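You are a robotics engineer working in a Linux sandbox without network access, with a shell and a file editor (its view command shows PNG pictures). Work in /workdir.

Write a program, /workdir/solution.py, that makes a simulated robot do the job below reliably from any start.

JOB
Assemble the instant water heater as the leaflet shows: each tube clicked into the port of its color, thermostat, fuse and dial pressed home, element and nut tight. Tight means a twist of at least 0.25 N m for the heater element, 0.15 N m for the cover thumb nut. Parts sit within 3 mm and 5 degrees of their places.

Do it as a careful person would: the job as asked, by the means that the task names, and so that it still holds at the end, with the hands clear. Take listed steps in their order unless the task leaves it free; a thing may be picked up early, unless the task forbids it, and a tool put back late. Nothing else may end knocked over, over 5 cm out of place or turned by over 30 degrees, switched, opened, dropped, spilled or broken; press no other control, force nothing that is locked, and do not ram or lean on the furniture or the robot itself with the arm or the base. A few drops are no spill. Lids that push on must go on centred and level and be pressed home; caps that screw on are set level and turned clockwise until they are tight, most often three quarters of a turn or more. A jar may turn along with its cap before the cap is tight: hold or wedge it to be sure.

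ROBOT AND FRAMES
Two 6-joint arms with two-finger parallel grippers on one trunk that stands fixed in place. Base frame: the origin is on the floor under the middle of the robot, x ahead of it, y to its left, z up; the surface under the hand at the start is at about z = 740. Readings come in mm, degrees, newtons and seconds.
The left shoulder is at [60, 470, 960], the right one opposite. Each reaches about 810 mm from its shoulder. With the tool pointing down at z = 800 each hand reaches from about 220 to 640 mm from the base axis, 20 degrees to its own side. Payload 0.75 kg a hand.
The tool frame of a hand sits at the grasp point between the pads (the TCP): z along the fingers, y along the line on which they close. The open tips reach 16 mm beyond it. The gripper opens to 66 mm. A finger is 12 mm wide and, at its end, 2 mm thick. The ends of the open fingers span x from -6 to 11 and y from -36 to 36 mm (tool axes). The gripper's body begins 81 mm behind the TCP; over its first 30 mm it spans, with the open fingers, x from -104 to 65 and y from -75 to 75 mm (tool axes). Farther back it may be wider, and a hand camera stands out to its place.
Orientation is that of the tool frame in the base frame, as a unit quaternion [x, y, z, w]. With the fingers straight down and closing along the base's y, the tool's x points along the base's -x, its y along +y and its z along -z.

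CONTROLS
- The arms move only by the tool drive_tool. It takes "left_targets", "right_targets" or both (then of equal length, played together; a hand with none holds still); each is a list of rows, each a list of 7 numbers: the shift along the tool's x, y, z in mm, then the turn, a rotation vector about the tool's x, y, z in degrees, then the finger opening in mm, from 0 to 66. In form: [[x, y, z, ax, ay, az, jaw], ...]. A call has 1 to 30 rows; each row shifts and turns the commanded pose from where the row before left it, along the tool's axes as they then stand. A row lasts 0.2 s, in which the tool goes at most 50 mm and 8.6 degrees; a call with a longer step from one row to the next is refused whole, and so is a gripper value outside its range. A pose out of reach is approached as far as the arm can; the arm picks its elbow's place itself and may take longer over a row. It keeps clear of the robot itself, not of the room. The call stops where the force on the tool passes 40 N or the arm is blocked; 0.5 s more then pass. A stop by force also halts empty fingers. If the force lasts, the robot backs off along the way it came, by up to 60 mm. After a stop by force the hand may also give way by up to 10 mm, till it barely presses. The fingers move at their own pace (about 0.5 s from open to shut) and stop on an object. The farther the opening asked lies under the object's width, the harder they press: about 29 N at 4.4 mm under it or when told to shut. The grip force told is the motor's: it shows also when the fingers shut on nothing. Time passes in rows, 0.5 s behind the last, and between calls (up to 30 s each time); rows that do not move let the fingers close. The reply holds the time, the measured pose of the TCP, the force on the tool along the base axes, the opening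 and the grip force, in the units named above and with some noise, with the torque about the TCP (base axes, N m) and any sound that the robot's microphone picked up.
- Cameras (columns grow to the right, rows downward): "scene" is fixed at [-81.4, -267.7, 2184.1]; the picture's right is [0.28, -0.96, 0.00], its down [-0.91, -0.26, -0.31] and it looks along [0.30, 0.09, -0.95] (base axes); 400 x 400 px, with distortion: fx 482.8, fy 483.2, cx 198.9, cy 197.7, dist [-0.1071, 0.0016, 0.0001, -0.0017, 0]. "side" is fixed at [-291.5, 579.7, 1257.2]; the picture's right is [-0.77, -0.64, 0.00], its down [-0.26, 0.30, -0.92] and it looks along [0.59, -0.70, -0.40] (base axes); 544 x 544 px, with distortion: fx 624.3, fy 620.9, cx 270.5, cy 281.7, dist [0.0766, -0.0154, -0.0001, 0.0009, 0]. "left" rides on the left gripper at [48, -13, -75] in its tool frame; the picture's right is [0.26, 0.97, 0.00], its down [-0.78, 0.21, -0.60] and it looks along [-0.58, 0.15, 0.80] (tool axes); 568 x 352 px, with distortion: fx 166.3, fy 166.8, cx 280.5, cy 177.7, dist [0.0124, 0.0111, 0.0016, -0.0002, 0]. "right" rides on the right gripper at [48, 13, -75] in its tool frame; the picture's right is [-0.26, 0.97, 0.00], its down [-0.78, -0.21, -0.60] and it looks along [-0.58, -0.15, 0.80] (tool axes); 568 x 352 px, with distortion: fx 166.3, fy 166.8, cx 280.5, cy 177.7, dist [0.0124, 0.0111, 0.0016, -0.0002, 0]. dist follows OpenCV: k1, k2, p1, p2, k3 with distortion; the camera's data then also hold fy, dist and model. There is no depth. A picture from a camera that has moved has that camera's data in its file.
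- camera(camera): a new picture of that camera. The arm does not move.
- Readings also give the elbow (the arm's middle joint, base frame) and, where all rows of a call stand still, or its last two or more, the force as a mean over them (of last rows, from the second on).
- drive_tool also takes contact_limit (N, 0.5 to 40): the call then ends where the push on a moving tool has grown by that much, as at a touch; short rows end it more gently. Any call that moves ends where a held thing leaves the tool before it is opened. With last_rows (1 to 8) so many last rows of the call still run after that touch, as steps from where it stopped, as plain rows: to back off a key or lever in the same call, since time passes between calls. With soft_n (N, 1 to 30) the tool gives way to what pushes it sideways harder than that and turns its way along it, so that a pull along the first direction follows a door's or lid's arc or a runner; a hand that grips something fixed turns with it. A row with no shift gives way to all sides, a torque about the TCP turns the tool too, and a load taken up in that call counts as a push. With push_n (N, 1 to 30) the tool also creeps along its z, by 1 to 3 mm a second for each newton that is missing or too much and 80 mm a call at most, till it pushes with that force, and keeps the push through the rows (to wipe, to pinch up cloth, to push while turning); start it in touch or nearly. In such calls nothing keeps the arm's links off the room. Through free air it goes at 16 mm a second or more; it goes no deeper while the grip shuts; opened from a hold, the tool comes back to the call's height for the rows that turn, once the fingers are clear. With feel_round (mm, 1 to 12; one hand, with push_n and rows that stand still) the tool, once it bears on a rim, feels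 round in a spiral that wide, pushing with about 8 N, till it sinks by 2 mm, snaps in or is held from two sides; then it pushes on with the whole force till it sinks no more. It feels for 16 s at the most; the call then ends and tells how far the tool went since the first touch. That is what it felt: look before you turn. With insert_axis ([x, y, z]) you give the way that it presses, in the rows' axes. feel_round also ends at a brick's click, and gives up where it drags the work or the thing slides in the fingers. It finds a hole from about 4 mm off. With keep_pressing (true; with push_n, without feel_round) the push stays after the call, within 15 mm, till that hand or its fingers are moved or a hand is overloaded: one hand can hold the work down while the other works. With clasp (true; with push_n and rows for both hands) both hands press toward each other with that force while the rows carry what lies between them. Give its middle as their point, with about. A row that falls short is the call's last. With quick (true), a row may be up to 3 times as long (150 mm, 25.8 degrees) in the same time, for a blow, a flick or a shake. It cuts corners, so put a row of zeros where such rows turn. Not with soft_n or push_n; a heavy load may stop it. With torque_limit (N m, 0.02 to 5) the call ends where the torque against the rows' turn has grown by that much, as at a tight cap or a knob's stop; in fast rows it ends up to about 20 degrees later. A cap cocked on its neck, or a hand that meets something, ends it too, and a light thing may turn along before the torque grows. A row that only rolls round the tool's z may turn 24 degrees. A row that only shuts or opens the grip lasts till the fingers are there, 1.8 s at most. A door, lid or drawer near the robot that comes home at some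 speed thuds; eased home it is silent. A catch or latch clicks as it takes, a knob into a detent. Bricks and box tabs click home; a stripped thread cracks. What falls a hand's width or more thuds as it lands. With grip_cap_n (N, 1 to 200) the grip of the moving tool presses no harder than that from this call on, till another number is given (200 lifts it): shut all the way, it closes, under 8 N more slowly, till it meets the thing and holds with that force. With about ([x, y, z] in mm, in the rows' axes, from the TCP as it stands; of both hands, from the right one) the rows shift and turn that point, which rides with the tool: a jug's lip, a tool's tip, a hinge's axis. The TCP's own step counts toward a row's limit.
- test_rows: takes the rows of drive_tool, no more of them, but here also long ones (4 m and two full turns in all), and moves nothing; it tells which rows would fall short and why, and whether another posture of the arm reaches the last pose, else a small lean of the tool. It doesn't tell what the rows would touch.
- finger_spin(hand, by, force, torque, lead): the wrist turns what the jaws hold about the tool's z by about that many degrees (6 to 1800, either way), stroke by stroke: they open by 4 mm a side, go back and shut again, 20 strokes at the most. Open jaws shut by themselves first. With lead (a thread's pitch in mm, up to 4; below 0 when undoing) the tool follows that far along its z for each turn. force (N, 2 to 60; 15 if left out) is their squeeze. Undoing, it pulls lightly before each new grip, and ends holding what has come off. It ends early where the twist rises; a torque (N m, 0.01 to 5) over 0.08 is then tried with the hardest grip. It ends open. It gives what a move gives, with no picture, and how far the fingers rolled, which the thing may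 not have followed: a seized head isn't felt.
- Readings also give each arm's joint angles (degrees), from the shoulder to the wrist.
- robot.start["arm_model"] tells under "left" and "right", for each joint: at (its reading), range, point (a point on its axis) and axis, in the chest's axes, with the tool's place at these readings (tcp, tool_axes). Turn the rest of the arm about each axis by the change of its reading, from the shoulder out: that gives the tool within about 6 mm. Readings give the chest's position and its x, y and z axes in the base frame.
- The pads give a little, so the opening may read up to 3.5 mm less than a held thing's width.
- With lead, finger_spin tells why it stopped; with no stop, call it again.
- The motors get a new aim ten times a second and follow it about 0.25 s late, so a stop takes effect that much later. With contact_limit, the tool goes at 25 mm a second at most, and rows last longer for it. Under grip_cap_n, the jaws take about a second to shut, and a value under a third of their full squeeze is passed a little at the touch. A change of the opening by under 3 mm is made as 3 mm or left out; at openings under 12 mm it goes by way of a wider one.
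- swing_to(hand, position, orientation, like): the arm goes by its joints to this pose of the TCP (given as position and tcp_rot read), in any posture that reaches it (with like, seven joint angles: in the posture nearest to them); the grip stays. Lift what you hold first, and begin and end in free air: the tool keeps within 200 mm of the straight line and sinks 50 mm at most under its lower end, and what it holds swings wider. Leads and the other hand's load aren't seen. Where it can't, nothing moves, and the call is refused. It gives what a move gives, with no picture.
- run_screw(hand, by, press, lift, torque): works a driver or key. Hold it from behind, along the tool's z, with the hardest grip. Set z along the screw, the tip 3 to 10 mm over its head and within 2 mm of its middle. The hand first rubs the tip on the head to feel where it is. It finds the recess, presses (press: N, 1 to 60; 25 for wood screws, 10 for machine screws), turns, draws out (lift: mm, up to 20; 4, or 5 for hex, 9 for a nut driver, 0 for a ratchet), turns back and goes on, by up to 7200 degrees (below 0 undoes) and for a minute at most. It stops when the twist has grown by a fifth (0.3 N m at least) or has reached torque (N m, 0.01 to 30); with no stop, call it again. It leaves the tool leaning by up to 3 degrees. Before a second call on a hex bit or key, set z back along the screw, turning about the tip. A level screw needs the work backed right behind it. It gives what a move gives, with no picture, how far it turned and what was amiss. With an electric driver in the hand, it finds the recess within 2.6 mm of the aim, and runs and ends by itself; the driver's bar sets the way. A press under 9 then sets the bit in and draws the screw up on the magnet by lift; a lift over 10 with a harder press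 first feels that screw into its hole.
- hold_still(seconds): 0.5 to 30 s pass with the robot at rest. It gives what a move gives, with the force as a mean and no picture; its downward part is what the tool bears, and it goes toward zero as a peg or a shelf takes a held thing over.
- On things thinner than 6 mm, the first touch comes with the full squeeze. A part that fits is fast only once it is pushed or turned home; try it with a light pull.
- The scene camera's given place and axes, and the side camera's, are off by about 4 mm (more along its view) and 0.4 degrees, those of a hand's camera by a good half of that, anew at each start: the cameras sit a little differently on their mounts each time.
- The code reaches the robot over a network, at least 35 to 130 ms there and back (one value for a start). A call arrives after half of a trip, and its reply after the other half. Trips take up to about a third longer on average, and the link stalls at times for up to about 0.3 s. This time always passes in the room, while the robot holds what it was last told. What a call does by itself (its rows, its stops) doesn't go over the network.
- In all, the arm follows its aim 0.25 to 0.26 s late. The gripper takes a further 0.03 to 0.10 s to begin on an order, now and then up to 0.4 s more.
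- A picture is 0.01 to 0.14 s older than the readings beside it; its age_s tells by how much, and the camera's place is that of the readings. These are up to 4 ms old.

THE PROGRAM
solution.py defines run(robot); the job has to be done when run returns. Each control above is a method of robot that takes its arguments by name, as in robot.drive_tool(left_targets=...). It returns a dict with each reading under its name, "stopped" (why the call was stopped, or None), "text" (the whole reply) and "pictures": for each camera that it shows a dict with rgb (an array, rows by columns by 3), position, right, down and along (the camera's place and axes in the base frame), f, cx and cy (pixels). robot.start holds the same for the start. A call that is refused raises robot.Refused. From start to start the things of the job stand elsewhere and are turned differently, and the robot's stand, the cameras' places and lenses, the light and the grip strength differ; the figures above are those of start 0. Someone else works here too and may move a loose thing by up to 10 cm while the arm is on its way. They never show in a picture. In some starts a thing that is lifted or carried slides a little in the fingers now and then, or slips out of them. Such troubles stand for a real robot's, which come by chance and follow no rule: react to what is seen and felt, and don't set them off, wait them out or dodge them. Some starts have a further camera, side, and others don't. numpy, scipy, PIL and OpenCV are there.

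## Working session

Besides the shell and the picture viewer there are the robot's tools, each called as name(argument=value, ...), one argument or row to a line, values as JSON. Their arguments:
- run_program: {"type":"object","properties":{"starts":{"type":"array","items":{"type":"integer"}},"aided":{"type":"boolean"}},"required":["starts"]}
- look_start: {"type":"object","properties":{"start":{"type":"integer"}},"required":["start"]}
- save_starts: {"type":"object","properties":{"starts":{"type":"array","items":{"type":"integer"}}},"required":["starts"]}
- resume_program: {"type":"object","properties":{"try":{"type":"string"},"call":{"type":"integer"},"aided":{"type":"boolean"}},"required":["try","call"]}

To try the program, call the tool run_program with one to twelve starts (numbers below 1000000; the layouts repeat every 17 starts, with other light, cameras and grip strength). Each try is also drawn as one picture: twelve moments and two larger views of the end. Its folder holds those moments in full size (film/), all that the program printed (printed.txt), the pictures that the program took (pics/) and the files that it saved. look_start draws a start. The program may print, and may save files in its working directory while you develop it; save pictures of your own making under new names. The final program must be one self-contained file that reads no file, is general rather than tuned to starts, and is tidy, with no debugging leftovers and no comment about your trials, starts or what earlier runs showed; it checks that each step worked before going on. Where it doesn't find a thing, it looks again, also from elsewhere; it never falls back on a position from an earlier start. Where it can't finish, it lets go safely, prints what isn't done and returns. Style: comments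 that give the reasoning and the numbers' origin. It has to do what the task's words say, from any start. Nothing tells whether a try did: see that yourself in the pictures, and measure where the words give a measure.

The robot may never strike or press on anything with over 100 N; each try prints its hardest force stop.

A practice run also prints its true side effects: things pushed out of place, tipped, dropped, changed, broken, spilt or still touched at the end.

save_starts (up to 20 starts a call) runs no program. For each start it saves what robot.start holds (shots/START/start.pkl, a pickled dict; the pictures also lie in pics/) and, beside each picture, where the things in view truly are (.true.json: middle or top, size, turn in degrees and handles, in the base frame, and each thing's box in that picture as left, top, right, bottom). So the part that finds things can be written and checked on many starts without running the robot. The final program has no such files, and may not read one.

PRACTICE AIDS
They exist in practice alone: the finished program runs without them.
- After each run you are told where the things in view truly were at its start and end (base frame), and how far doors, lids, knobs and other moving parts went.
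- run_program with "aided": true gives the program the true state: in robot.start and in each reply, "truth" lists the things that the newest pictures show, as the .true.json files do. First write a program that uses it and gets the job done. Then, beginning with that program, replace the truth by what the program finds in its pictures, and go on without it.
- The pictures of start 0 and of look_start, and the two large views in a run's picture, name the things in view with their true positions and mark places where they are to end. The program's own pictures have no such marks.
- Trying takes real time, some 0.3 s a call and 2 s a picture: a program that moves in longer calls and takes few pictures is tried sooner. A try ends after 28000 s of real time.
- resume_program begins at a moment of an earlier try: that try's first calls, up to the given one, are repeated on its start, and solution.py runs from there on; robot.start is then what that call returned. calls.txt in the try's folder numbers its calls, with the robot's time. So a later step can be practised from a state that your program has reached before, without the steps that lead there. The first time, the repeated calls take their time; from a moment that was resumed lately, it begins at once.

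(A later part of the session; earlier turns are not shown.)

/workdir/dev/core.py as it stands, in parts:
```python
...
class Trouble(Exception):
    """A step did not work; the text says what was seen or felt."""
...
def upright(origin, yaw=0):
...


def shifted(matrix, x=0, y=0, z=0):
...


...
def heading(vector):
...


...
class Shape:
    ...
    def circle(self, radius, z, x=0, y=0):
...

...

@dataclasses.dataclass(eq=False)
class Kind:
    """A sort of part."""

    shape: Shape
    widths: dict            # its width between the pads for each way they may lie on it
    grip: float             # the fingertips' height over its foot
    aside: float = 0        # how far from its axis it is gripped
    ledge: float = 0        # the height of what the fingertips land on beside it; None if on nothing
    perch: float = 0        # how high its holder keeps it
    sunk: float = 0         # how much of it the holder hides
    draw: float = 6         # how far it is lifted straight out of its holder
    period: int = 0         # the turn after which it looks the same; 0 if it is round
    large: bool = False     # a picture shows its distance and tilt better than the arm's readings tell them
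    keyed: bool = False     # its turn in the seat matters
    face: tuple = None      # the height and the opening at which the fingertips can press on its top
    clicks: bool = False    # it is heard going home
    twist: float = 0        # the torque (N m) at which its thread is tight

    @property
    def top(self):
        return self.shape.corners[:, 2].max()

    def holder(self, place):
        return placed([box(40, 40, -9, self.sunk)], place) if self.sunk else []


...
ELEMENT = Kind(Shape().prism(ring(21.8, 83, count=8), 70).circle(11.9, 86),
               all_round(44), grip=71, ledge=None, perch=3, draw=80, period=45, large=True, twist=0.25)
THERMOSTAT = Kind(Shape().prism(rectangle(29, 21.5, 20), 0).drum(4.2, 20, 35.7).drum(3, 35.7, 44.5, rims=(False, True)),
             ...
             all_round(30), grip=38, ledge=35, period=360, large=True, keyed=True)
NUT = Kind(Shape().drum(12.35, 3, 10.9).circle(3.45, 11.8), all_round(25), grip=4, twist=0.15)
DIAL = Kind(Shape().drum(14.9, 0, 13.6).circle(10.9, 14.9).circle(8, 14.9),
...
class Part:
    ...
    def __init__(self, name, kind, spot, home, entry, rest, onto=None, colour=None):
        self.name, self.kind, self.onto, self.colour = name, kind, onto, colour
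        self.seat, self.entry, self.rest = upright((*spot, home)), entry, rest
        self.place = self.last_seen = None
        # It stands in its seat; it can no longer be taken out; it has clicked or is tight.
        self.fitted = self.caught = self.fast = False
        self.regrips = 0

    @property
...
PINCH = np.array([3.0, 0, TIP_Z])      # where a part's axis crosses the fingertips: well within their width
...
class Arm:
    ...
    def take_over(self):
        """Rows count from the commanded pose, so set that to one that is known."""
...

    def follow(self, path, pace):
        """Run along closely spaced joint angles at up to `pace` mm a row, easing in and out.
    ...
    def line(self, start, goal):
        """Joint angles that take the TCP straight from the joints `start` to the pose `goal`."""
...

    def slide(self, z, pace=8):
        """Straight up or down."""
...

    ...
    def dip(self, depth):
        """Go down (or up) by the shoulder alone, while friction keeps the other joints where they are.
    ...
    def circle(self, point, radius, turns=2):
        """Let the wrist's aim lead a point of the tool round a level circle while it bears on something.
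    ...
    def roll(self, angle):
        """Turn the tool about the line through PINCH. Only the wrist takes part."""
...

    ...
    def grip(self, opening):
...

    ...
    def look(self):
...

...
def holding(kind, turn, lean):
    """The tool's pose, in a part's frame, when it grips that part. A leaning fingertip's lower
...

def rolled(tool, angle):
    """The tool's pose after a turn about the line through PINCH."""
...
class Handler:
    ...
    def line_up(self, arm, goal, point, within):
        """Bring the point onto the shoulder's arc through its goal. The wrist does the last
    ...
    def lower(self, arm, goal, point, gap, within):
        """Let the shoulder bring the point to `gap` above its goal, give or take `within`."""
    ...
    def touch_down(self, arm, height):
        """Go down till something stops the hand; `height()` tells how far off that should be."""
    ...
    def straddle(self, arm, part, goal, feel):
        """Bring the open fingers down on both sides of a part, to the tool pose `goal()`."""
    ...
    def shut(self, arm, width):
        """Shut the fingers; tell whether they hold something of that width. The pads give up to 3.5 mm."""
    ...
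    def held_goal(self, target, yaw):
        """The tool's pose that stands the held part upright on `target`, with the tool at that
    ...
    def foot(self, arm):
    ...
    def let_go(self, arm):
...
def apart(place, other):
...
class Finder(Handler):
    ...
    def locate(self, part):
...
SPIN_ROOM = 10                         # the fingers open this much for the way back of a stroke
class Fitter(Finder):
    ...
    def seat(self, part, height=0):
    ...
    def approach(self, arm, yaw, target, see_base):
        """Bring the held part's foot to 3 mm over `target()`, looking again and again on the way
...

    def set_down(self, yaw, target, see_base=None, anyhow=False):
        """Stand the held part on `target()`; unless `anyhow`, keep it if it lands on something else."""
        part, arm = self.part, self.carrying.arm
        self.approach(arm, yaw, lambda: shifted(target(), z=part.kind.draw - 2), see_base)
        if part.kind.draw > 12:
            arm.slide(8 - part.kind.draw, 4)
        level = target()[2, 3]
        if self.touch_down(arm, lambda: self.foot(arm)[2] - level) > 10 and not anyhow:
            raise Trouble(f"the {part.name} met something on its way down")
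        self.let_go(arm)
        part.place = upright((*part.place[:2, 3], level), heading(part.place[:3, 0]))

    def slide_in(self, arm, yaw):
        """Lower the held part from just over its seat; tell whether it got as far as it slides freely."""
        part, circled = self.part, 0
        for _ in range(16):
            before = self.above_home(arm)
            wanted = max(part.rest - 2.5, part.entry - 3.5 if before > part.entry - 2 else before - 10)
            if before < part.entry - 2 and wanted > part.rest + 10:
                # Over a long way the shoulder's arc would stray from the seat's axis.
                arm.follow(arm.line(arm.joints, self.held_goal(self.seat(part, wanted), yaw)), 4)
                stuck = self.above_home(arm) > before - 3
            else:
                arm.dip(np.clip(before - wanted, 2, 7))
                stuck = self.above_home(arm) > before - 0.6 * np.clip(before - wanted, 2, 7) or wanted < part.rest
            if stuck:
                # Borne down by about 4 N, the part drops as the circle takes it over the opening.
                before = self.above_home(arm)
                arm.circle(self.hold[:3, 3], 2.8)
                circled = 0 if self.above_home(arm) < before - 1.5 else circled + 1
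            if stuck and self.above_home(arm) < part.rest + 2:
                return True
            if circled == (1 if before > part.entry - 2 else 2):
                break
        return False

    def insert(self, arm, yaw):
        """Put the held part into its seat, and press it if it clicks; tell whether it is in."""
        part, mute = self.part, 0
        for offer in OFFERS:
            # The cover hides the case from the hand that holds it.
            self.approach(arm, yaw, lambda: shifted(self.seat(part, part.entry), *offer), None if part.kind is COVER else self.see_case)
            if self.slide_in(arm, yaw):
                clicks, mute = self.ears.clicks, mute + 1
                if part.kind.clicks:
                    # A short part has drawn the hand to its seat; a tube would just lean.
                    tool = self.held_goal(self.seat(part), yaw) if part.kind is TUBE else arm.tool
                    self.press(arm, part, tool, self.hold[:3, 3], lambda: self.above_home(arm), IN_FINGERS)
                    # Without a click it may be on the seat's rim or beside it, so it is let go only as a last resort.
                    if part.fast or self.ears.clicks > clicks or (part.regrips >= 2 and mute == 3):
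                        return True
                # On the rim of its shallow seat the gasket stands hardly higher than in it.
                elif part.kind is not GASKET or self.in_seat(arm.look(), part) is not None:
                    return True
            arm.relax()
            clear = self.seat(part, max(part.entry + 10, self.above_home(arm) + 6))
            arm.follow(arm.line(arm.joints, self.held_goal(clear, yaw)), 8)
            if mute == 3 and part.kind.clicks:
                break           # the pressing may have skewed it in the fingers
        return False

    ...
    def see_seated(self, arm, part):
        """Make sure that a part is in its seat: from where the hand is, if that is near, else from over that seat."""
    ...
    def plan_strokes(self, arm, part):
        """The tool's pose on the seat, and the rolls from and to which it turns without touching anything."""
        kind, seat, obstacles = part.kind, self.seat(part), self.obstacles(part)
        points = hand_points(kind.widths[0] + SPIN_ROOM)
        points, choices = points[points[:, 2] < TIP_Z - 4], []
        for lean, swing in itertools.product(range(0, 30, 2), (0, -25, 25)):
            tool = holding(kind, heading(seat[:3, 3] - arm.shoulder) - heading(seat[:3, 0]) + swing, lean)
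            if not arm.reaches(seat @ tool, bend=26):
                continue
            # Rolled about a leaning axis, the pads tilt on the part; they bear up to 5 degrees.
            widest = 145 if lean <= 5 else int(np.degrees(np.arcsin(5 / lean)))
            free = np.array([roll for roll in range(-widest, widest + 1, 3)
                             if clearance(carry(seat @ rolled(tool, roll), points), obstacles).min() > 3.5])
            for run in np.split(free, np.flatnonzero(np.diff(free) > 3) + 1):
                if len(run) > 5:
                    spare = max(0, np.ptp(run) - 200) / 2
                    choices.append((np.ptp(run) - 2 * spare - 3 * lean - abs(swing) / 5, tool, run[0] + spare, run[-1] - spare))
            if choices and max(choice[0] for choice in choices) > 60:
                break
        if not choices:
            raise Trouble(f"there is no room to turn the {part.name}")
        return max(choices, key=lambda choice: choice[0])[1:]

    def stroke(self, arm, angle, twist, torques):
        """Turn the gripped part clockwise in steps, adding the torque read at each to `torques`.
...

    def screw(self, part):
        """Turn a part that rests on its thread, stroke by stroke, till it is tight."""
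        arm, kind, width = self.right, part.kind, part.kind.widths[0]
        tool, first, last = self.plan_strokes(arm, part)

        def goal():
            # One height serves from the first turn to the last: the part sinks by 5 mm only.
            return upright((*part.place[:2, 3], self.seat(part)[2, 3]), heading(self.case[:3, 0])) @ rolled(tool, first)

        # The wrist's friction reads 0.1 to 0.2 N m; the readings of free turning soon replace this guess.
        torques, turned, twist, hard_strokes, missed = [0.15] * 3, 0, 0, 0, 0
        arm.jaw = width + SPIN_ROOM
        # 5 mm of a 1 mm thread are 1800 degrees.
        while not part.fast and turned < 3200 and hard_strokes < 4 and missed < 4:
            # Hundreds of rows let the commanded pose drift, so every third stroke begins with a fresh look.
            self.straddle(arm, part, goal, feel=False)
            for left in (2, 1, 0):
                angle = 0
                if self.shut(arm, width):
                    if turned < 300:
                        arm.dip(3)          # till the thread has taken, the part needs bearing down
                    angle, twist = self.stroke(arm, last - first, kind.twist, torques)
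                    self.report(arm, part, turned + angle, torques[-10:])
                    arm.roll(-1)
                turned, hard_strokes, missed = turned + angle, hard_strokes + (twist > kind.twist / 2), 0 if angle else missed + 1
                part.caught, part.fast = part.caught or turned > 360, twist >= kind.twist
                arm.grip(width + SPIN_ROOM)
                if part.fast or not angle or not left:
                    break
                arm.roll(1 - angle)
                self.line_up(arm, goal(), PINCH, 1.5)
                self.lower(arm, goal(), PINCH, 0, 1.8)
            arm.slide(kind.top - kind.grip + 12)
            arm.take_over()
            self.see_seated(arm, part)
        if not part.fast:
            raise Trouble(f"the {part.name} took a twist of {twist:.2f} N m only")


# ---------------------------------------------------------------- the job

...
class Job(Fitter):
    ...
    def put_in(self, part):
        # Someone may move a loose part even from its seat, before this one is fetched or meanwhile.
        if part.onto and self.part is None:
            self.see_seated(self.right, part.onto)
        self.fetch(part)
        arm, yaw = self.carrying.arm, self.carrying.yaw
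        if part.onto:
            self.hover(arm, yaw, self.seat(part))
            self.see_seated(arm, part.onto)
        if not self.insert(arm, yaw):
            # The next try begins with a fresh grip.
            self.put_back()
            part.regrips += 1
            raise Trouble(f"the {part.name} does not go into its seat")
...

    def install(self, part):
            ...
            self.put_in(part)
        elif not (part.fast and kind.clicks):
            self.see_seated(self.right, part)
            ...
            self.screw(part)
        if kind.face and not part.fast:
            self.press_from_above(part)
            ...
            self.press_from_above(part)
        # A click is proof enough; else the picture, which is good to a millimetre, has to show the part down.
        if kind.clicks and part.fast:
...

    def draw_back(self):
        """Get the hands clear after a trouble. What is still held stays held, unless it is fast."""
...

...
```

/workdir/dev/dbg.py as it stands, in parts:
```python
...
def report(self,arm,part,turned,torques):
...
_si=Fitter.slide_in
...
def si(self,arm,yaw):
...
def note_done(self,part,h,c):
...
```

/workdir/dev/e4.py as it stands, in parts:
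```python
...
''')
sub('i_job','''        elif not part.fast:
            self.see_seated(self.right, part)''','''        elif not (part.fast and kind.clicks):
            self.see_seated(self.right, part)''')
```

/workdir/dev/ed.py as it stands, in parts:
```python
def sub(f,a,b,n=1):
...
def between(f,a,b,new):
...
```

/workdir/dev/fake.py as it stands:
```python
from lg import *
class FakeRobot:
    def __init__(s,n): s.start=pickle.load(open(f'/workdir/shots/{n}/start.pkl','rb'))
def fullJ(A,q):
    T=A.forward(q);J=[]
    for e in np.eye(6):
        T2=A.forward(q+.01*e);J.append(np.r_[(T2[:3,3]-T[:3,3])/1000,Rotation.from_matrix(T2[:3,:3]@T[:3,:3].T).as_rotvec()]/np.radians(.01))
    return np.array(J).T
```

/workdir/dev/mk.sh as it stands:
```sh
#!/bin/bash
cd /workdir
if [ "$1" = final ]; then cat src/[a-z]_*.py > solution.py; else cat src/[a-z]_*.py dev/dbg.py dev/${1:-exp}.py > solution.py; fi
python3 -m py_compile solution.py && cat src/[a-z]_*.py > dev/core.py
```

```bash
cd /workdir; cat src/g_find.py dev/dbg.py dev/hook.py dev/ed.py
```

```text
# ---------------------------------------------------------------- finding things

# Spots that the hands look at from above, near enough that two views share every place the arms
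# reach: the table before the right arm, before the left arm and between them, then the stand.
SPOTS = [(330, -450), (480, -450), (480, -300), (330, -300), (330, 150), (480, 150), (480, 300), (330, 300),
         (330, 0), (480, 0), (480, -150), (330, -150), (330, -600), (170, -150), (170, 0), (170, 150)]
VIEW_HEIGHT, VIEW_REACH = 1000, 210
FARTHEST = 640                 # the arms reach no farther; the leaflet, with its drawings of the parts, stands beyond

# Views of the case for calibrating an arm: the tool's yaw and lean, and its place (outward,
# sideways, up) from the plate's middle, as seen from the shoulder. The left arm has to lean to get there.
SURVEY = {"right": [(0, 0, 10, 0, 130), (70, 0, 0, 20, 110), (-70, 0, 0, -20, 110), (0, 30, 40, 0, 110), (0, 0, -100, 0, 100)],
          "left": [(0, 20, 0, 0, 140), (0, 35, 20, 0, 120), (50, 15, -20, 20, 120), (-50, 15, -20, -20, 120), (0, 0, -150, 0, 100)]}

# Searches for the case (sigma, starts, spans): after someone has moved it by up to 10 cm,
# before an arm is calibrated, and while it is.
WIDELY = ((100, 100, 2, 1, 1, 12), grid(105, 15), (10, 8, 6, 4, 3, 2, 1.5))
ROUGHLY = ((20, 20, 10, 5, 5, 8), grid(36, 12), (10, 8, 6, 4, 3, 2, 1.5))
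NEARLY = ((10, 10, 5, 3, 3, 3), grid(6, 6), (6, 4, 3, 2, 1.5))

# A sighting's score is the share of its edges that show, times how well its colours do. Over two
# views, parts score 0.45 or more but for glare or shade; print and shadows seldom reach 0.35.
SURE, FAIR = 0.45, 0.36

Sighting = collections.namedtuple("Sighting", "score place")


def apart(place, other):
    return np.hypot(*(place - other)[:2, 3])


class Finder(Handler):
    """Finds the case and the parts with the hands' cameras."""

    def look_from(self, arm, tool):
        if not self.holds(arm):
            arm.jaw = OPEN
        self.travel(arm, arm.joints_for(tool), stay_high=True)
        picture = arm.look()
        if not arm.fingers_seen:
            arm.find_fingers(picture)
        if self.holds(arm):
            picture.screens += placed(self.part.kind.shape.solids, picture.tool @ self.hold)
        return picture

    def arm_for(self, point):
        return self.right if point[1] < 75 else self.left

    def look_at(self, spot):
        """A picture with the fingers pointing at the spot, as nearly straight down as the arm
        allows; None if it can't be had."""
        arm = self.arm_for(spot)
        for lean in (0, 8, -8, 16, -16, 24, -24, 32, -32, 40):
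            axes = tool_axes(heading(spot - arm.shoulder[:2]), lean)
            tool = pose(axes, (*spot, TRAY) + axes[:, 2] * (VIEW_HEIGHT - TRAY) / axes[2, 2])
            if arm.reaches(tool, bend=24):
                picture = self.look_from(arm, tool)
                picture.spot, picture.reach = spot, VIEW_REACH
                return picture

    def spots_by(self, point):
        """Two spots just beyond a point: looking at them, the hand has it in view clear of the fingers."""
        outward = about_z(heading(point - self.arm_for(point).shoulder))
        return [(point + outward @ (45, side, 0))[:2] for side in (-45, 45)]

    def ground(self, part, points):
        """The points at the height that the part's foot would have there."""
        if part.kind is HOUSING:
            return np.c_[points, np.full(len(points), PLATE)]
        points = np.c_[points, np.where(points[:, 0] < STAND_FRONT, STAND_TOP, TRAY + part.kind.perch)].astype(float)
        cover = self.named("cover")
        for place, middle, half, top in ((self.case, 0, (86, 66), 0), (cover.place, -6, (81, 43), 35)):
            if place is not None:
                on_it = (np.abs(carry(inverse(place), points)[:, :2] - (middle, 0)) < half).all(1)
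                points[on_it, 2] = place[2, 3] + top
        return points

    def in_view(self, part, picture, feet):
        screens = [] if part.kind is HOUSING else placed(CASE_BULK[:1], shifted(self.case, z=-2))
        near = (np.abs(feet[:, :2] - picture.spot) < picture.reach).all(1) & (feet[:, 0] < FARTHEST)
        near[near] = picture.shows(feet[near] + [0, 0, part.kind.shape.patches[0][1][0, 2]], screens)
        return near

    def sightings(self, part, picture):
        """Where a picture may show the part: found by its colours, then measured by its edges."""
        kind, marks = part.kind, np.arange(-picture.reach, picture.reach, 2.5)
        feet = self.ground(part, np.stack(np.meshgrid(marks, marks), -1).reshape(-1, 2) + picture.spot)
        turns = np.arange(0, 360, 5) if kind.period == 360 else [0]
        found = []
        for place in colour_matches(kind.shape, part.colour, picture, feet[self.in_view(part, picture, feet)], turns):
            if kind.period == 360:
                # Large things show the error of the arm's model, which may not be calibrated yet.
                match = measure_widely(kind.shape, place, (8, 8, 6, 3, 3, 6), [picture], grid(5, 5), spans=(6, 4, 3, 2, 1.5))
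            else:
                starts = [(0, 0, 0, 0, 0, turn) for turn in range(0, kind.period or 1, 20)]
                sigma = (4, 4, 1 + kind.top / 20, 0, 0, 90)
                match = measure_widely(kind.shape, place, sigma, [picture], starts, spans=(3, 2, 1.5), screens=kind.holder(place))
            found.append(Sighting(match.support * colour_score(kind.shape, part.colour, picture, match.place),
                                  upright((*match.place[:2, 3], place[2, 3]), heading(match.place[:3, 0]))))
        return found

    def agreed(self, part, views):
        """The sightings that other views bear out. One view alone can take the top of a tall
        thing for a low thing behind it; from elsewhere that would lie in another place."""
        for sighting in itertools.chain(*views.values()):
            votes = {picture: max((other for other in found if apart(other.place, sighting.place) < 15),
                                  key=lambda other: other.score, default=Sighting(0, None))
                     for picture, found in views.items()}
            scores = sorted(vote.score for picture, vote in votes.items()
                            if vote.score or self.in_view(part, picture, sighting.place[None, :3, 3])[0])
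            if len(scores) > 1 and scores[-2]:
                nearest = min((picture for picture in votes if votes[picture].score > 0.8 * scores[-1]),
                              key=lambda picture: apart(picture.camera, sighting.place))
                # Glare or a finger may spoil a view, so the two best count the most.
                yield Sighting((np.sqrt(scores[-1] * scores[-2]) * 2 + np.mean(scores)) / 3, votes[nearest].place)

    def vacant(self, part, place):
        """Whether nothing that is known stands there: ports and collets look much like the nut."""
        return clearance(place[None, :3, 3] + [0, 0, part.kind.top - 4], self.obstacles(part))[0] > 3

    def allot(self, views, least):
        """Give each part the best sighting that scores `least`."""
        claims = [(sighting, part) for part in views for sighting in self.agreed(part, views[part])]
        for (score, place), part in sorted(claims, key=lambda claim: -claim[0].score):
            if score > least and part.place is None and self.vacant(part, place):
                part.place, part.score = place, score

    def find(self, parts, near=None):
        """Look from spot after spot, the nearest first, till all these parts are found."""
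        spots, followed = list(np.array(SPOTS, float)), []
        if near is not None:
            spots = self.spots_by(near) + sorted(spots, key=lambda spot: np.linalg.norm(spot - near[:2]))
        for part in parts:
            part.lose()
        views = {part: {} for part in parts}
        while spots and views:
            picture = self.look_at(spots.pop(0))
            for part in views if picture else ():
                views[part][picture] = self.sightings(part, picture)
            # With nothing to go by, nothing is settled before both trays have been seen.
            if near is None and len(spots) > len(SPOTS) - 8 and not followed:
                continue
            self.allot(views, SURE)
            self.report_find(parts, picture)
            views = {part: views[part] for part in views if part.place is None}
            hints = [sighting for part in views for sighting in itertools.chain(*views[part].values())
                     if sighting.score > FAIR and self.vacant(part, sighting.place)
                     and all(apart(sighting.place, place) > 20 for place in followed)]
            if hints and len(followed) < 4:
                followed.append(max(hints, key=lambda sighting: sighting.score).place)
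                spots[:0] = self.spots_by(followed[-1][:3, 3])
        self.allot(views, FAIR)

    def locate(self, part):
        if part.place is None:
            self.find([part], part.last_seen)
        if part.place is None:
            raise Trouble(f"the {part.name} cannot be found")
        return part.place

    def overviews(self):
        """Pictures of the whole table: the fixed camera's, then the hands' from spot after spot."""
        self.park(self.left)
        self.park(self.right)
        picture = Picture(self.robot.camera(camera="scene")["pictures"]["scene"])
        picture.spot, picture.reach = np.mean(SPOTS, 0), 500
        yield picture
        for spot in sorted(np.array(SPOTS, float), key=lambda spot: abs(spot[1] - picture.spot[1])):
            yield from filter(None, [self.look_at(spot)])

    def case_guesses(self):
        """Where the case may stand: by its edges near where it stood, else by its red and blue ports, which collets hide."""
        for view in SURVEY["right"] if self.case is not None else ():
            picture = self.view_case(self.right, self.case, *view)
            if picture:
                yield self.measure_case(picture, self.case, WIDELY).place
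        for overview in self.overviews():
            found = self.sightings(Part("case", HOUSING, (0, 0), 0, 0, 0), overview)
            score, place = max(found, key=lambda sighting: sighting.score, default=Sighting(0, None))
            if score > 0.25:
                yield place

    def find_case(self):
        """Find the case, and make sure of it from close by."""
        for guess in self.case_guesses():
            picture = self.view_case(self.right, upright(guess[:3, 3]), *SURVEY["right"][0])
            match = picture and self.measure_case(picture, guess, ROUGHLY)
            if match and match.support > 0.55:
                self.case_lost = False
                return self.move_case(upright((*match.place[:2, 3], PLATE), heading(match.place[:3, 0])))
        raise Trouble("the case cannot be found")

    def view_case(self, arm, case, yaw, lean, *offset):
        """A picture from one of the survey's poses, drawn in as far as the arm needs; None if it is out of reach."""
        outward = heading(case[:3, 3] - arm.shoulder)
        for back in range(0, 200, 5):
            tool = pose(tool_axes(outward + yaw, lean), case[:3, 3] + about_z(outward) @ np.subtract(offset, (back, 0, 0)))
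            if arm.reaches(tool, bend=24):
                return self.look_from(arm, tool)

    def measure_case(self, picture, guess, search):
        """Measure the case together with the parts that are fitted to it."""
        (sigma, starts, spans), shape = search, Shape()
        shape.join(CASE)
        for part in self.parts:
            if part.fitted:
                shape.join(part.kind.shape, *part.seat[:3, 3])
        return measure_widely(shape, guess, sigma, [picture], starts, spans=spans)

    def survey(self, arm):
        """Calibrate an arm on the case. The right arm's measure of it is the one that counts."""
        sightings = []
        for view in SURVEY[arm.side]:
            picture = self.view_case(arm, self.case, *view)
            match = picture and self.measure_case(picture, self.case, NEARLY if sightings else ROUGHLY)
            if match and match.support > 0.5:
                sightings.append((picture, match.place))
                self.case = arm.calibrate(sightings, self.case, known=arm is self.left)
        if len(sightings) < 3 or not arm.fingers_seen:
            raise Trouble(f"the {arm.side} hand's camera could not be calibrated")


import pickle, time, traceback
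np.set_printoptions(suppress=True, linewidth=200, precision=2)
LOG = [];SAID=[]
def say(*a): SAID.append(' '.join(map(str,a)))
print=say
def truth(reply, name):
    return [t for t in reply.get("truth", []) if t["name"] == name]
def tpose(t, z=None):
    return upright([t["centre"][0], t["centre"][1], t["foot_top_z"][0] if z is None else z], t["yaw"])
def keep(tag, pic, **k):
    pic.rgb8 = pic.__dict__.get('rgb8',pic.rgb.astype("uint8")); d = dict(pic.__dict__); del d["rgb"];d.pop("tinted",0)
    LOG.append((tag, d, k))
def dump():
    pickle.dump(LOG, open("log.pkl", "wb"))
def state(tag,arm,**k):
    r=arm.reply;s=arm.side
    LOG.append((tag,None,dict(k,side=s,aim=arm.aim.copy(),q=arm.joints.copy(),F=np.array(r.get(s+'_mean force',r[s+'_force'])),M=np.array(r[s+'_wrist_torque']),tool=arm.tool,open=arm.opening,gf=r[s+'_gripper_force'],jr=np.delete(r[s+'_joint angles'],2),pos=np.array(r[s+'_position']),quat=np.array(r[s+'_tcp_rot']),text=extra(r),t=r['t'],stopped=r['stopped'])))
def extra(r):
    return ' | '.join(l for l in r['text'].split('\n') if not l.startswith(('t:','left_','right_','chest','left joints','right joints','stops so')))[:300]
def _wrap(cls,name):
    f=getattr(cls,name)
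    def g(self,*a,**k):
        q0=self.joints.copy()
        try: return f(self,*a,**k)
        finally: state(name,self,q0=q0,goal=a[0] if name in('nudge','dip') else (a[0][-1] if name=='follow' else None))
    setattr(cls,name,g)
for _n in('follow','circle','roll','nudge','dip','ease','grip'): _wrap(Arm,_n)
_note=Arm.note
def note(self,reply):
    _note(self,reply)
    if extra(reply) and reply['t']>0 and extra(reply)!='heard: snap': say('   !',round(reply['t']),extra(reply))
Arm.note=note
TN={'gasket':'heater gasket','fuse':'thermal fuse','thermostat':'thermostat','element':'heater element','thumb nut':'cover thumb nut','dial':'thermostat dial','white tube':'white vent tube','blue tube':'blue inlet tube','red tube':'red outlet tube','cover':'wiring cover'}
def tilt(P): return Rotation.from_matrix(P[:3,:3]@about_z(-heading(P[:3,0]))).as_rotvec(degrees=True)[:2]

_look=Arm.look
def look(self):
    self.pic=_look(self);return self.pic
Arm.look=look
_ss=Handler.see_standing
def ss(self,pic,part,reach):
    pl=part.place
    try: _ss(self,pic,part,reach)
    except Trouble as e:
        keep('lost',pic,name=part.name,place=pl);raise
    keep('standing',pic,name=part.name,place=part.place)
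Handler.see_standing=ss
def rel(H,arm,part):
    P=inverse(H.case)@arm.tool@H.hold;return P[:3,3]-part.seat[:3,3],tilt(P)
_sh=Handler.see_held
def sh(self,arm,pic):
    ok=_sh(self,arm,pic);keep('held' if ok else 'heldlost',pic,case=self.case,name=self.part.name,place=pic.tool@self.hold)
    if not ok: TR.append('?')
    return ok
Handler.see_held=sh
_sc=Handler.see_case
def sc(self,pic):
    try: _sc(self,pic)
    except Trouble:
        keep('caselost',pic,case=self.case);raise
Handler.see_case=sc
_se=Fitter.in_seat
def se(self,pic,part):
    pl=_se(self,pic,part);ok=pl is not None;keep('seated' if ok else 'unseated',pic,case=self.case,name=part.name,place=pl if ok else self.seat(part))
    if not ok: TR.append('u')
    return pl
Fitter.in_seat=se
def report(self,arm,part,turned,torques):
    LOG.append(('stroke',None,dict(t=arm.reply['t'],name=part.name,turned=turned,torques=(100*np.array(torques)).astype(int),z=carry(arm.tool,PINCH)[2])))
Fitter.report=report
def report_find(self,parts,pic):
    LOG.append(('find',None,dict(t=now(self),found={p.name:(p.place,p.score) for p in parts if p.place is not None},sought=[p.name for p in parts])))
_la=Finder.look_at
def la(self,spot):
    pic=_la(self,spot)
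    if pic: keep('over',pic,case=self.case)
    return pic
Finder.look_at=la
Finder.report_find=report_find
_si=Fitter.slide_in
TR=[]
def si(self,arm,yaw):
    a=rel(self,arm,self.part)[0];ok=_si(self,arm,yaw);b=rel(self,arm,self.part)[0];TR.append('+' if ok else '-')
    LOG.append(('trial',None,dict(t=arm.reply['t'],name=self.part.name,a=a,b=b,ok=ok,F=arm.reply[arm.side+'_force'][2],lean=self.carrying.lean)));return ok
Fitter.slide_in=si
def note_done(self,part,h,c):
    tr=''.join(TR);say('%s:%s%d%s%s'%(part.name[:3],self.carrying.arm.side[0],self.carrying.lean,tr,'c' if c else '%.1f'%h));TR.clear()
    LOG.append(('done',None,dict(t=now(self),name=part.name)))
Job.note_done=note_done
def now(H): return round(max(H.left.reply['t'],H.right.reply['t']))
def note_trouble(self):
    say('   t',now(self),''.join(TR),[l.split(' in ')[-1] for l in traceback.format_exc().split('\n') if 'File' in l and ' in g' not in l][1:]);TR.clear()
Job.note_trouble=note_trouble
_run=run
def run(robot):
    try: main(robot)
    except Exception:
        say(''.join(l[-60:]+';' for l in traceback.format_exc().split('\n') if 'File' in l and ' in g' not in l).replace('  File "solution.py", line',''),traceback.format_exc().split('\n')[-2][:150])
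    dump();open('say.txt','w').write('\n'.join(SAID))

_ins=Fitter.insert;ONCE=[]
def ins(self,arm,yaw):
    key=int(abs(self.robot.start['left_position'][0])*10)%6
    if not ONCE and len(self.done)=={0:1,1:10,2:11,3:6}.get(key):
        ONCE.append(1);say('HOOK',self.part.name);return False
    return _ins(self,arm,yaw)
Fitter.insert=ins
def main(robot): _run(robot)
def sub(f,a,b,n=1):
    f='/workdir/src/'+f.removesuffix('.py')+'.py' if '/' not in f else f
    s=open(f).read();assert a in s,(f,a);open(f,'w').write(s.replace(a,b) if n==0 else s.replace(a,b,n))
def between(f,a,b,new):
    f='/workdir/src/'+f.removesuffix('.py')+'.py' if '/' not in f else f
    s=open(f).read();i=s.index(a);j=s.index(b,i) if b else len(s);open(f,'w').write(s[:i]+new+s[j:])
```

```bash
cd /workdir; cat dev/t29.py; python3 dev/t29.py 033 2>&1 | cut -c1-260 | head -60
```

```text
from fake import *
import glob,os
sink=[]
for d in sorted(sum((glob.glob(f'../runs/{r}_start*') for r in sys.argv[1:]),[])):
    run=os.path.basename(d);L=load(run);out=run[9:]+':';case=None;prev=None
    S={'element':[],'thumb nut':[]}
    for i,(tag,p,k) in enumerate(L):
        if k.get('case') is not None: case=k['case']
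        if tag=='stroke': S[k['name']].append((k['turned'],k['z']-case[2,3]-(9 if k['name']=='element' else 53),k['torques']))
        if tag=='grip' and prev and k['open']<prev['open']-3 and k['gf']>5: sink.append((k['tool']-prev['tool'])[2,3])
        if 'tool' in k: prev=k
    for n,s in S.items():
        if s: z=np.array([x[1] for x in s]);out+='  %s %4d n%2d z %4.1f %4.1f last %4.1f %-16s'%(n[:3],s[-1][0],len(s),z.min(),z.max(),z[-1],' '.join(map(str,s[-1][2][-4:])))
    print(out,flush=True)
print(np.percentile(sink,[0,1,5,25,50,75,95,99,100]).round(1),len(sink))
Traceback (most recent call last):
  File "/workdir/dev/t29.py", line 15, in <module>
    print(np.percentile(sink,[0,1,5,25,50,75,95,99,100]).round(1),len(sink))
          ~~~~~~~~~~~~~^^^^^^^^^^^^^^^^^^^^^^^^^^^^^^^^^
IndexError: index -1 is out of bounds for axis 0 with size 0
```

```bash
cd /workdir/dev; python3 t29.py 031 033 2>&1 | cut -c1-200
```

```text
22:  ele 1107 n 9 z -1.5  1.1 last -1.5 17 15 14 61       thu 2200 n11 z -2.6  1.4 last -0.6 9 14 11 35      
23:  ele 1091 n10 z -2.1  1.1 last  0.9 21 24 19 70       thu 2180 n11 z -2.2  0.6 last -0.7 11 18 10 40     
24:  ele 1091 n10 z -2.2  0.6 last -1.8 17 16 21 59       thu 2200 n11 z -3.4  2.7 last  1.1 17 10 35 37     
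26:  ele 1110 n10 z -2.0  1.5 last  0.8 18 17 19 54       thu 2240 n12 z -3.2  1.3 last -3.2 27 21 30 59     
27:  ele 1089 n 9 z -2.4  1.3 last  1.3 14 14 17 55       thu 2200 n11 z -2.5  1.6 last -2.5 8 13 13 36      
28:  ele 1102 n10 z -2.0  0.8 last -0.8 16 10 21 57       thu 2180 n11 z -1.5  1.2 last  0.8 11 13 21 53     
34:  ele 1091 n10 z -2.2  0.3 last -0.2 18 15 17 63       thu 2200 n11 z -1.8  0.3 last -0.0 7 9 24 52       
35:  ele 1107 n 9 z -2.8  1.4 last  1.4 12 12 14 60       thu 2240 n12 z -1.9  1.2 last  1.0 22 26 33 52     
36:  ele 1083 n10 z -1.8 -0.1 last -1.2 7 25 25 61        thu 2200 n11 z -1.8  1.1 last -0.6 16 14 32 67     
37:  ele 1120 n24 z -2.8  4.9 last  3.9 22 24 27 69       thu 2240 n12 z -2.6 -0.7 last -1.0 10 31 29 62     
38:  ele 1107 n 9 z -1.0  1.3 last  0.8 12 18 40 92       thu 2240 n12 z -3.2  0.3 last -0.7 20 32 34 68     
39:  ele 1089 n 9 z -2.4  0.4 last -2.4 15 18 15 66       thu 2180 n11 z -1.3  1.5 last -0.1 14 13 16 39     
35:  ele 1089 n 9 z -2.4  1.2 last -0.1 19 16 13 72       thu 2200 n11 z -1.9  1.0 last -1.9 12 13 33 46     
40:  ele 1091 n10 z -2.1  1.7 last -0.7 19 18 15 62       thu 2200 n11 z -2.4 -0.2 last -1.7 20 21 36 50     
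41:  ele 1102 n10 z -2.2 -0.5 last -1.2 16 13 17 95       thu 2180 n11 z -2.2  4.2 last  2.0 10 16 27 56     
42:  ele 1107 n 9 z -2.4  1.2 last -0.6 12 15 18 89       thu 2180 n11 z -2.2  0.4 last -0.8 11 12 13 41     
43:  ele 1091 n10 z -2.5  0.4 last -1.0 20 16 16 50       thu 2240 n12 z -2.2  0.6 last -0.3 28 16 24 57     
44:  ele 1089 n 9 z -1.7  1.1 last -1.1 13 15 14 50       thu 2220 n12 z -1.7  1.6 last -1.7 12 22 26 36     
45:  ele 1102 n10 z -2.6  0.2 last -1.6 18 15 15 85       thu 2200 n11 z -1.8  1.0 last -1.5 12 14 32 60     
46:  ele 1089 n 9 z -2.2  0.8 last  0.8 17 16 16 76       thu 2200 n11 z -2.1  0.5 last -2.0 12 13 30 33     
52:  ele 1107 n 9 z -2.3  1.2 last -1.6 26 17 33 50       thu 2200 n11 z -1.9  2.0 last -1.9 17 14 31 47     
54:  ele  120 n 2 z -5.1 -2.3 last -5.1 24 17 18 56     
55:  ele 1089 n 9 z -1.6  1.2 last  0.8 15 17 14 103      thu 2200 n11 z -2.6  2.7 last -1.2 16 16 30 63     
56:  ele 1089 n 9 z -2.8  0.8 last  0.8 14 15 16 59       thu 2180 n11 z -2.0  0.3 last -2.0 9 11 16 53      
[-3.9 -1.4 -0.9 -0.2 -0.1  0.1  0.5  1.1  3.4] 901
```

```bash
cd /workdir; cp -r src old/src_033; cat > /tmp/e1.py <<'EOF'
import sys; sys.path.insert(0,'/workdir/dev')
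from ed import *
# --- threads
sub('b_parts','''@dataclasses.dataclass(eq=False)
class Kind:''','''# A thread is tight at `twist` (N m), which comes only after a turn of `angle`: 5 mm of it take the element
# just over three turns and the nut just over six. It is turned with the fingertips `grip` over the part's foot.
Thread = collections.namedtuple("Thread", "twist angle grip")


@dataclasses.dataclass(eq=False)
class Kind:''')
sub('b_parts','''    twist: float = 0        # the torque (N m) at which its thread is tight
''','''    thread: Thread = None
''')
sub('b_parts','large=True, twist=0.25)','large=True, thread=Thread(0.25, 1040, 73.5))')
sub('b_parts','grip=4, twist=0.15)','grip=4, thread=Thread(0.15, 2120, 4))')
sub('b_parts','        self.regrips = 0\n','        self.regrips = self.turned = 0\n')
sub('h_steps','''            tool = holding(kind, heading(seat[:3, 3] - arm.shoulder) - heading(seat[:3, 0]) + swing, lean)
''','''            tool = holding(kind, heading(seat[:3, 3] - arm.shoulder) - heading(seat[:3, 0]) + swing, lean)
            tool = shifted(tool, z=kind.thread.grip - kind.grip)
''')
between('h_steps','    def screw(self, part):',None,'''    def screw(self, part):
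        """Turn a part that rests on its thread, stroke by stroke, till it is tight."""
        arm, thread, width = self.right, part.kind.thread, part.kind.widths[0]
        tool, first, last = self.plan_strokes(arm, part)

        def goal():
            # One height serves from the first turn to the last: the part sinks by 5 mm only.
            return upright((*part.place[:2, 3], self.seat(part)[2, 3]), heading(self.case[:3, 0])) @ rolled(tool, first)

        # The wrist's friction reads 0.1 to 0.2 N m; the readings of free turning soon replace this guess.
        torques, begun, twist, hard_strokes, missed, seems_tight = [0.15] * 3, part.turned, 0, 0, 0, False
        arm.jaw = width + SPIN_ROOM
        while part.turned < begun + 1.5 * thread.angle and hard_strokes < 4 and missed < 4:
            # Hundreds of rows let the commanded pose drift, so every third stroke begins with a fresh look.
            self.straddle(arm, part, goal, feel=False)
            for left in (2, 1, 0):
                angle = twist = 0
                if self.shut(arm, width):
                    if part.turned < begun + 300 and self.height(part) > 2.5:
                        arm.dip(3)          # till the thread has taken, the part needs bearing down
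                    angle, twist = self.stroke(arm, last - first, thread.twist, torques)
                    self.report(arm, part, part.turned + angle, torques[-10:])
                    arm.roll(-1)
                    part.caught, part.turned = True, part.turned + angle
                hard_strokes, missed = hard_strokes + (twist > thread.twist / 2), 0 if angle else missed + 1
                # A twist that comes early may be a fingertip's rubbing, so it has to come again with the part seen down.
                part.fast = twist >= thread.twist and (part.turned > thread.angle or seems_tight)
                arm.grip(width + SPIN_ROOM)
                if twist >= thread.twist or not angle or not left:
                    break
                arm.roll(1 - angle)
                self.line_up(arm, goal(), PINCH, 1.5)
                self.lower(arm, goal(), PINCH, 0, 1.8)
            arm.slide(part.kind.top - thread.grip + 12)
            arm.take_over()
            if part.fast:
                return
            self.see_seated(arm, part)
            seems_tight = twist >= thread.twist and self.height(part) < 2.5
        raise Trouble(f"the {part.name} is not tight after a turn of {part.turned:.0f} degrees")
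''')
between('i_job','        elif not (part.fast and kind.clicks):','        if kind.face and not part.fast:','''        elif not part.fast:
            self.see_seated(self.right, part)
        if kind.thread and not part.fast:
            self.screw(part)
''')
between('i_job','        # A click is proof enough;','    def draw_back','''        # A click or a tight thread is proof enough; else the picture, which is good to a millimetre, has to show the part down.
        if part.fast:
            part.place = self.seat(part)
        if self.height(part) > 2.5:
            part.fitted = part.caught
            raise Trouble(f"the {part.name} stands {self.height(part):.1f} mm high")
        self.note_done(part, self.height(part), part.fast and kind.clicks)

''')
# --- onto check
sub('i_job','''        if part.onto and self.part is None:
            self.see_seated(self.right, part.onto)
''','''        if part.onto and self.part is None and apart(self.locate(part), self.seat(part)) > 30:
            self.see_seated(self.right, part.onto)
''')
# --- holders
between('h_steps','    def set_down(self','    def insert(self','''    def set_down(self, yaw, target, see_base=None, anyhow=False):
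        """Stand the held part on `target()`; unless `anyhow`, keep it if it lands on something else."""
        part, arm = self.part, self.carrying.arm
        # A part that is drawn far has a holder, whose mouth lies 8 mm under where the draw ends.
        entry = max(4, part.kind.draw - 8)
        self.approach(arm, yaw, lambda: shifted(target(), z=entry), see_base)
        level = target()[2, 3]
        if entry > 4:
            self.slide_in(arm, yaw, target(), entry, 0)
        else:
            self.touch_down(arm, lambda: self.foot(arm)[2] - level)
        if self.foot(arm)[2] > level + 10 and not anyhow:
            raise Trouble(f"the {part.name} met something on its way down")
        self.let_go(arm)
        part.place = upright((*part.place[:2, 3], level), heading(part.place[:3, 0]))

    def slide_in(self, arm, yaw, home, entry, rest):
        """Lower the held part into an opening that begins `entry` above the pose `home`;
        tell whether it got down to `rest`, as far as it slides freely."""
        def height():
            return self.foot(arm)[2] - home[2, 3]

        circled = 0
        for _ in range(16):
            before = height()
            wanted = max(rest - 2.5, entry - 3.5 if before > entry - 2 else before - 10)
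            if before < entry - 2 and wanted > rest + 10:
                # Over a long way the shoulder's arc would stray from the opening's axis.
                arm.follow(arm.line(arm.joints, self.held_goal(shifted(home, z=wanted), yaw)), 4)
                stuck = height() > before - 3
            else:
                arm.dip(np.clip(before - wanted, 2, 7))
                stuck = height() > before - 0.6 * np.clip(before - wanted, 2, 7) or wanted < rest
            if stuck:
                # Borne down by about 4 N, the part drops as the circle takes it over the opening.
                before = height()
                arm.circle(self.hold[:3, 3], 2.8)
                circled = 0 if height() < before - 1.5 else circled + 1
            if stuck and height() < rest + 2:
                return True
            if circled == (1 if before > entry - 2 else 2):
                break
        return False

''')
sub('h_steps','            if self.slide_in(arm, yaw):','            if self.slide_in(arm, yaw, self.seat(part), part.entry, part.rest):')
sub('/workdir/dev/dbg.py','def si(self,arm,yaw):','def si(self,arm,yaw,*r):')
sub('/workdir/dev/dbg.py','ok=_si(self,arm,yaw);','ok=_si(self,arm,yaw,*r);')
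EOF
python3 /tmp/e1.py && dev/mk.sh hook && grep -n "\.twist\|kind.draw" src/*.py; python3 dev/lint.py dev/core.py; cat src/c_see.py
```

```text
src/f_hands.py:97:                here = lean / 2 + cost(source, turn, width, kind.draw)
src/f_hands.py:279:        arm.slide(kind.draw + 4)
src/h_steps.py:55:        entry = max(4, part.kind.draw - 8)
src/h_steps.py:267:                    angle, twist = self.stroke(arm, last - first, thread.twist, torques)
src/h_steps.py:271:                hard_strokes, missed = hard_strokes + (twist > thread.twist / 2), 0 if angle else missed + 1
src/h_steps.py:273:                part.fast = twist >= thread.twist and (part.turned > thread.angle or seems_tight)
src/h_steps.py:275:                if twist >= thread.twist or not angle or not left:
src/h_steps.py:285:            seems_tight = twist >= thread.twist and self.height(part) < 2.5
no attr self note_done 1741
no attr self report_find 1283
no attr self report 1627
no attr self note_trouble 1775
unused [] []
long [696, 844, 927, 933, 1020, 1058, 1152, 1459, 1771, 1805, 1818]


# ---------------------------------------------------------------- seeing

# Colours in the pictures, as shares of the table's red, green and blue; then factors on the
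# tolerance in hue and in brightness, for those that shade and reflections change the most.
COLOURS = {"orange": ((1.12, 0.58, 0.31), 1, 1.3), "brown": ((0.67, 0.52, 0.42), 1, 1), "green": ((0.44, 0.74, 0.49), 1.2, 1.2),
           "ivory": ((1.33, 1.25, 1.15), 1, 1), "brass": ((0.85, 0.66, 0.31), 1.4, 1.4), "yellow": ((1.3, 1.1, 0.42), 1.3, 2),
           "grey": ((0.8, 0.8, 0.8), 1, 1), "silver": ((0.92, 0.92, 0.94), 1, 1.7), "charcoal": ((0.39, 0.38, 0.38), 1.1, 1.1),
           "black": ((0.18, 0.17, 0.15), 1.5, 2), "pink": ((1.03, 0.67, 0.57), 1, 1), "red": ((0.84, 0.27, 0.18), 2, 2),
           "blue": ((0.33, 0.46, 0.75), 1.5, 1.5), "white": ((1.05, 1.02, 0.99), 1.1, 1.1)}


def tints(rgb):
    """Two colour contrasts and brightness, each in units of how much it varies over a part."""
    red, green, blue = np.moveaxis(np.log(np.add(rgb, 0.15)), -1, 0)
    return np.stack([(red - green) / 0.14, (blue - green) / 0.18, (red + green + blue) / 3 / 0.25], -1)


class Picture:
    """A picture with its lens, its camera's pose and the solids that stand in the view."""

    def __init__(self, data):
        self.rgb = data["rgb"].astype(np.float32)
        self.focal = np.array([data["f"], data.get("fy", data["f"])])
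        self.centre = np.array([data["cx"], data["cy"]])
        self.dist = np.array(data.get("dist", np.zeros(5)), float)
        axes = np.array([data["right"], data["down"], data["along"]]).T
        self.camera = pose(Rotation.from_matrix(axes).as_matrix(), data["position"])
        self.joints = self.tool = None
        self.screens = []

    def pixels(self, points):
        """Where points (base frame) show, by OpenCV's lens model."""
        local = carry(inverse(self.camera), points)
        depth = np.maximum(local[..., 2], 1)
        x, y = np.clip(local[..., 0] / depth, -3, 3), np.clip(local[..., 1] / depth, -3, 3)
        k1, k2, p1, p2, k3 = self.dist
        r2 = x * x + y * y
        gain = 1 + r2 * (k1 + r2 * (k2 + r2 * k3))
        bent = [x * gain + 2 * p1 * x * y + p2 * (r2 + 2 * x * x), y * gain + p1 * (r2 + 2 * y * y) + 2 * p2 * x * y]
        return np.stack(bent, -1) * self.focal + self.centre

    def shows(self, points, screens=()):
        pixels = self.pixels(points)
        inside = ((pixels > 4) & (pixels < np.array(self.rgb.shape[1::-1]) - 5)).all(1)
        inside[inside] = ~screened(points[inside], self.camera[:3, 3], [*self.screens, *screens], 1.2)
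        return inside

    def tinted(self):
        """The picture's tints with exposure and cast taken out: its pale greys are mostly the table."""
        rgb = cv2.GaussianBlur(self.rgb, (0, 0), 0.6)
        high, low = rgb.max(2), rgb.min(2)
        return tints(rgb / np.median(rgb[(high - low < 0.2 * high) & (high > np.percentile(high, 60))], 0))

    def likeness(self, colour, points):
        """From 0 to 1, how nearly the picture has this colour at the points."""
        pixels = np.clip(self.pixels(points).round().astype(int), 0, np.array(self.rgb.shape[1::-1]) - 1)
        rgb, hue, brightness = COLOURS[colour]
        off = (self.tinted[pixels[..., 1], pixels[..., 0]] - tints(rgb)) / (hue, hue, brightness)
        return np.exp(-np.sum(off ** 2, -1) / 2)

    def edges_near(self, pixels, normals, span):
        """For each pixel, the offset along its normal to the best colour step within `span`,
        and that step's strength. Near steps are preferred to strong ones farther off."""
        offsets = np.arange(-span - 1, span + 1.01, 0.5)
        along = normals[:, ::-1] * [-1, 1]
        grid = pixels[:, None] + offsets[:, None] * normals[:, None]
        profile = 0
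        for aside in (-0.7, 0, 0.7):
            spots = (grid + aside * along[:, None]).astype(np.float32)
            profile += cv2.remap(self.rgb, spots, None, cv2.INTER_CUBIC, borderMode=cv2.BORDER_REPLICATE) / 3
        steps = np.linalg.norm(profile[:, 2:] - profile[:, :-2], axis=2)
        before, middle, after = steps[:, :-2], steps[:, 1:-1], steps[:, 2:]
        peaks = middle * (middle >= before) * (middle > after)
        best = (np.sqrt(peaks) * np.exp(-(offsets[2:-2] / span) ** 2)).argmax(1)
        at = np.arange(len(best)), best
        fine = (before[at] - after[at]) / (before[at] - 2 * middle[at] + after[at] - 1e-6) / 4
        return offsets[2:-2][best] + np.clip(fine, -0.5, 0.5), peaks[at]


class Match:
    """A measured pose: `count` edge points were in view, the share `support` lay on edges."""

    def __init__(self, place, support, count, spread):
        self.place, self.support, self.count, self.spread = place, support, count, spread


FAINTEST_EDGE = 8      # grey levels a pixel; the cameras' grain reaches about half of that


def measure(shape, guess, sigma, pictures, spans=(4, 3, 2, 1.5), screens=(), start=np.zeros(6), pivot=np.eye(4)):
    """Move the shape till its edges lie on those in the pictures.

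    `sigma` is how far it may be from `guess` (mm and degrees, in the frame `pivot` on it). Each
    pass looks `span` pixels to both sides of the drawn edges and takes robust Gauss-Newton steps.
    """
    twist, before, after = np.array(start, float), guess @ pivot, inverse(pivot)
    prior = np.diag(1 / np.maximum(sigma, 1e-3) ** 2)
    for span in spans:
        place, found, count = before @ from_twist(twist) @ after, [], 0
        for picture in pictures:
            edges = shape.outline(carry(inverse(place), picture.camera[:3, 3]))
            edges = edges[picture.shows(carry(place, edges[:, :3]), screens)]
            if len(edges):
                pixels = picture.pixels(carry(place, edges[:, :3]))
                along = picture.pixels(carry(place, edges[:, :3] + 0.1 * edges[:, 3:])) - pixels
                normals = along[:, ::-1] * [-1, 1] / (np.linalg.norm(along, axis=1)[:, None] + 1e-9)
                offset, strength = picture.edges_near(pixels, normals, span)
                keep = strength > FAINTEST_EDGE
                found.append((picture, edges[keep, :3], (pixels + offset[:, None] * normals)[keep], normals[keep]))
                count += len(edges)
        if count < 12:
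            return Match(guess, 0, count, np.array(sigma, float))

        def misses(trial):
            moved = before @ from_twist(trial) @ after
            return np.concatenate([((picture.pixels(carry(moved, points)) - seen) * normals).sum(1)
                                   for picture, points, seen, normals in found])

        miss = misses(twist)
        slopes = np.array([misses(twist + step) - miss for step in 0.01 * np.eye(6)]).T / 0.01
        for _ in range(4):
            # Neighbouring points err alike, so each counts as good to 0.7 px only.
            weight = 1 / (1 + (4 * miss / span) ** 2) / 0.7 ** 2
            information = slopes.T @ (weight[:, None] * slopes) + prior
            step = np.linalg.solve(information, slopes.T @ (weight * miss) + prior @ twist)
            twist, miss = twist - step, miss - slopes @ step
    spread = np.sqrt(np.diag(np.linalg.inv(information)))
    return Match(before @ from_twist(twist) @ after, np.sum(np.abs(miss) < 0.7) / count, count, spread)


def measure_widely(shape, guess, sigma, pictures, starts, within=np.inf, pivot=np.eye(4), **options):
    """The best supported of several measurements that begin at different twists. Print and
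    glare lend chance support to wrong poses, so one `within` mm off the guess counts 40 % less."""
    def merit(match):
        off = np.linalg.norm(((match.place - guess) @ pivot)[:3, 3])
        return match.support * np.sqrt(match.count) * np.exp(-(off / within) ** 2 / 2)

    return max((measure(shape, guess, sigma, pictures, start=start, pivot=pivot, **options) for start in starts), key=merit)


def grid(reach, step):
    """Starting twists on a level grid, the middle first."""
    marks = sorted(np.arange(-reach, reach + 0.1, step), key=abs)
    return [(x, y, 0, 0, 0, 0) for x in marks for y in marks]


def colour_matches(shape, own_colour, picture, ground, turns):
    """The few poses at which the shape's colours show best, with its first patch over one of the
    points `ground` and with one of the turns."""
    pivot = shape.patches[0][1].mean(0) * [1, 1, 0]
    spots, yaws, scores = ground, np.zeros(len(ground)), np.ones(len(ground))
    for index, (colour, points, present) in enumerate(shape.patches):
        if index == 2:
            yaws = np.tile(turns, len(spots))
            spots, scores = spots.repeat(len(turns), 0), scores.repeat(len(turns))
        turned = (points - pivot) @ Rotation.from_rotvec(np.outer(yaws, [0, 0, -1]), degrees=True).as_matrix()
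        likeness = picture.likeness(colour or own_colour, spots[:, None] + turned).mean(1)
        scores = scores * (likeness if present else 1 - likeness)
        keep = np.argsort(-scores)[:min(np.sum(scores > 0.1 ** (index + 1)), 400 if index else len(scores))]
        if not len(keep):
            return []
        spots, yaws, scores = spots[keep], yaws[keep], scores[keep]
    places = []
    while scores.any() and len(places) < 8:
        best = scores.argmax()
        places.append(upright(spots[best], yaws[best]) @ upright(-pivot))
        scores[np.linalg.norm(spots - spots[best], axis=1) < 15] = 0
    return places


def colour_score(shape, own_colour, picture, place):
    """From 0 to 1, how well the picture has the shape's colours at this pose."""
    shares = [abs(picture.likeness(colour or own_colour, carry(place, points)).mean() - (not present))
              for colour, points, present in shape.patches]
    return np.prod(shares) ** (1 / len(shares))
```

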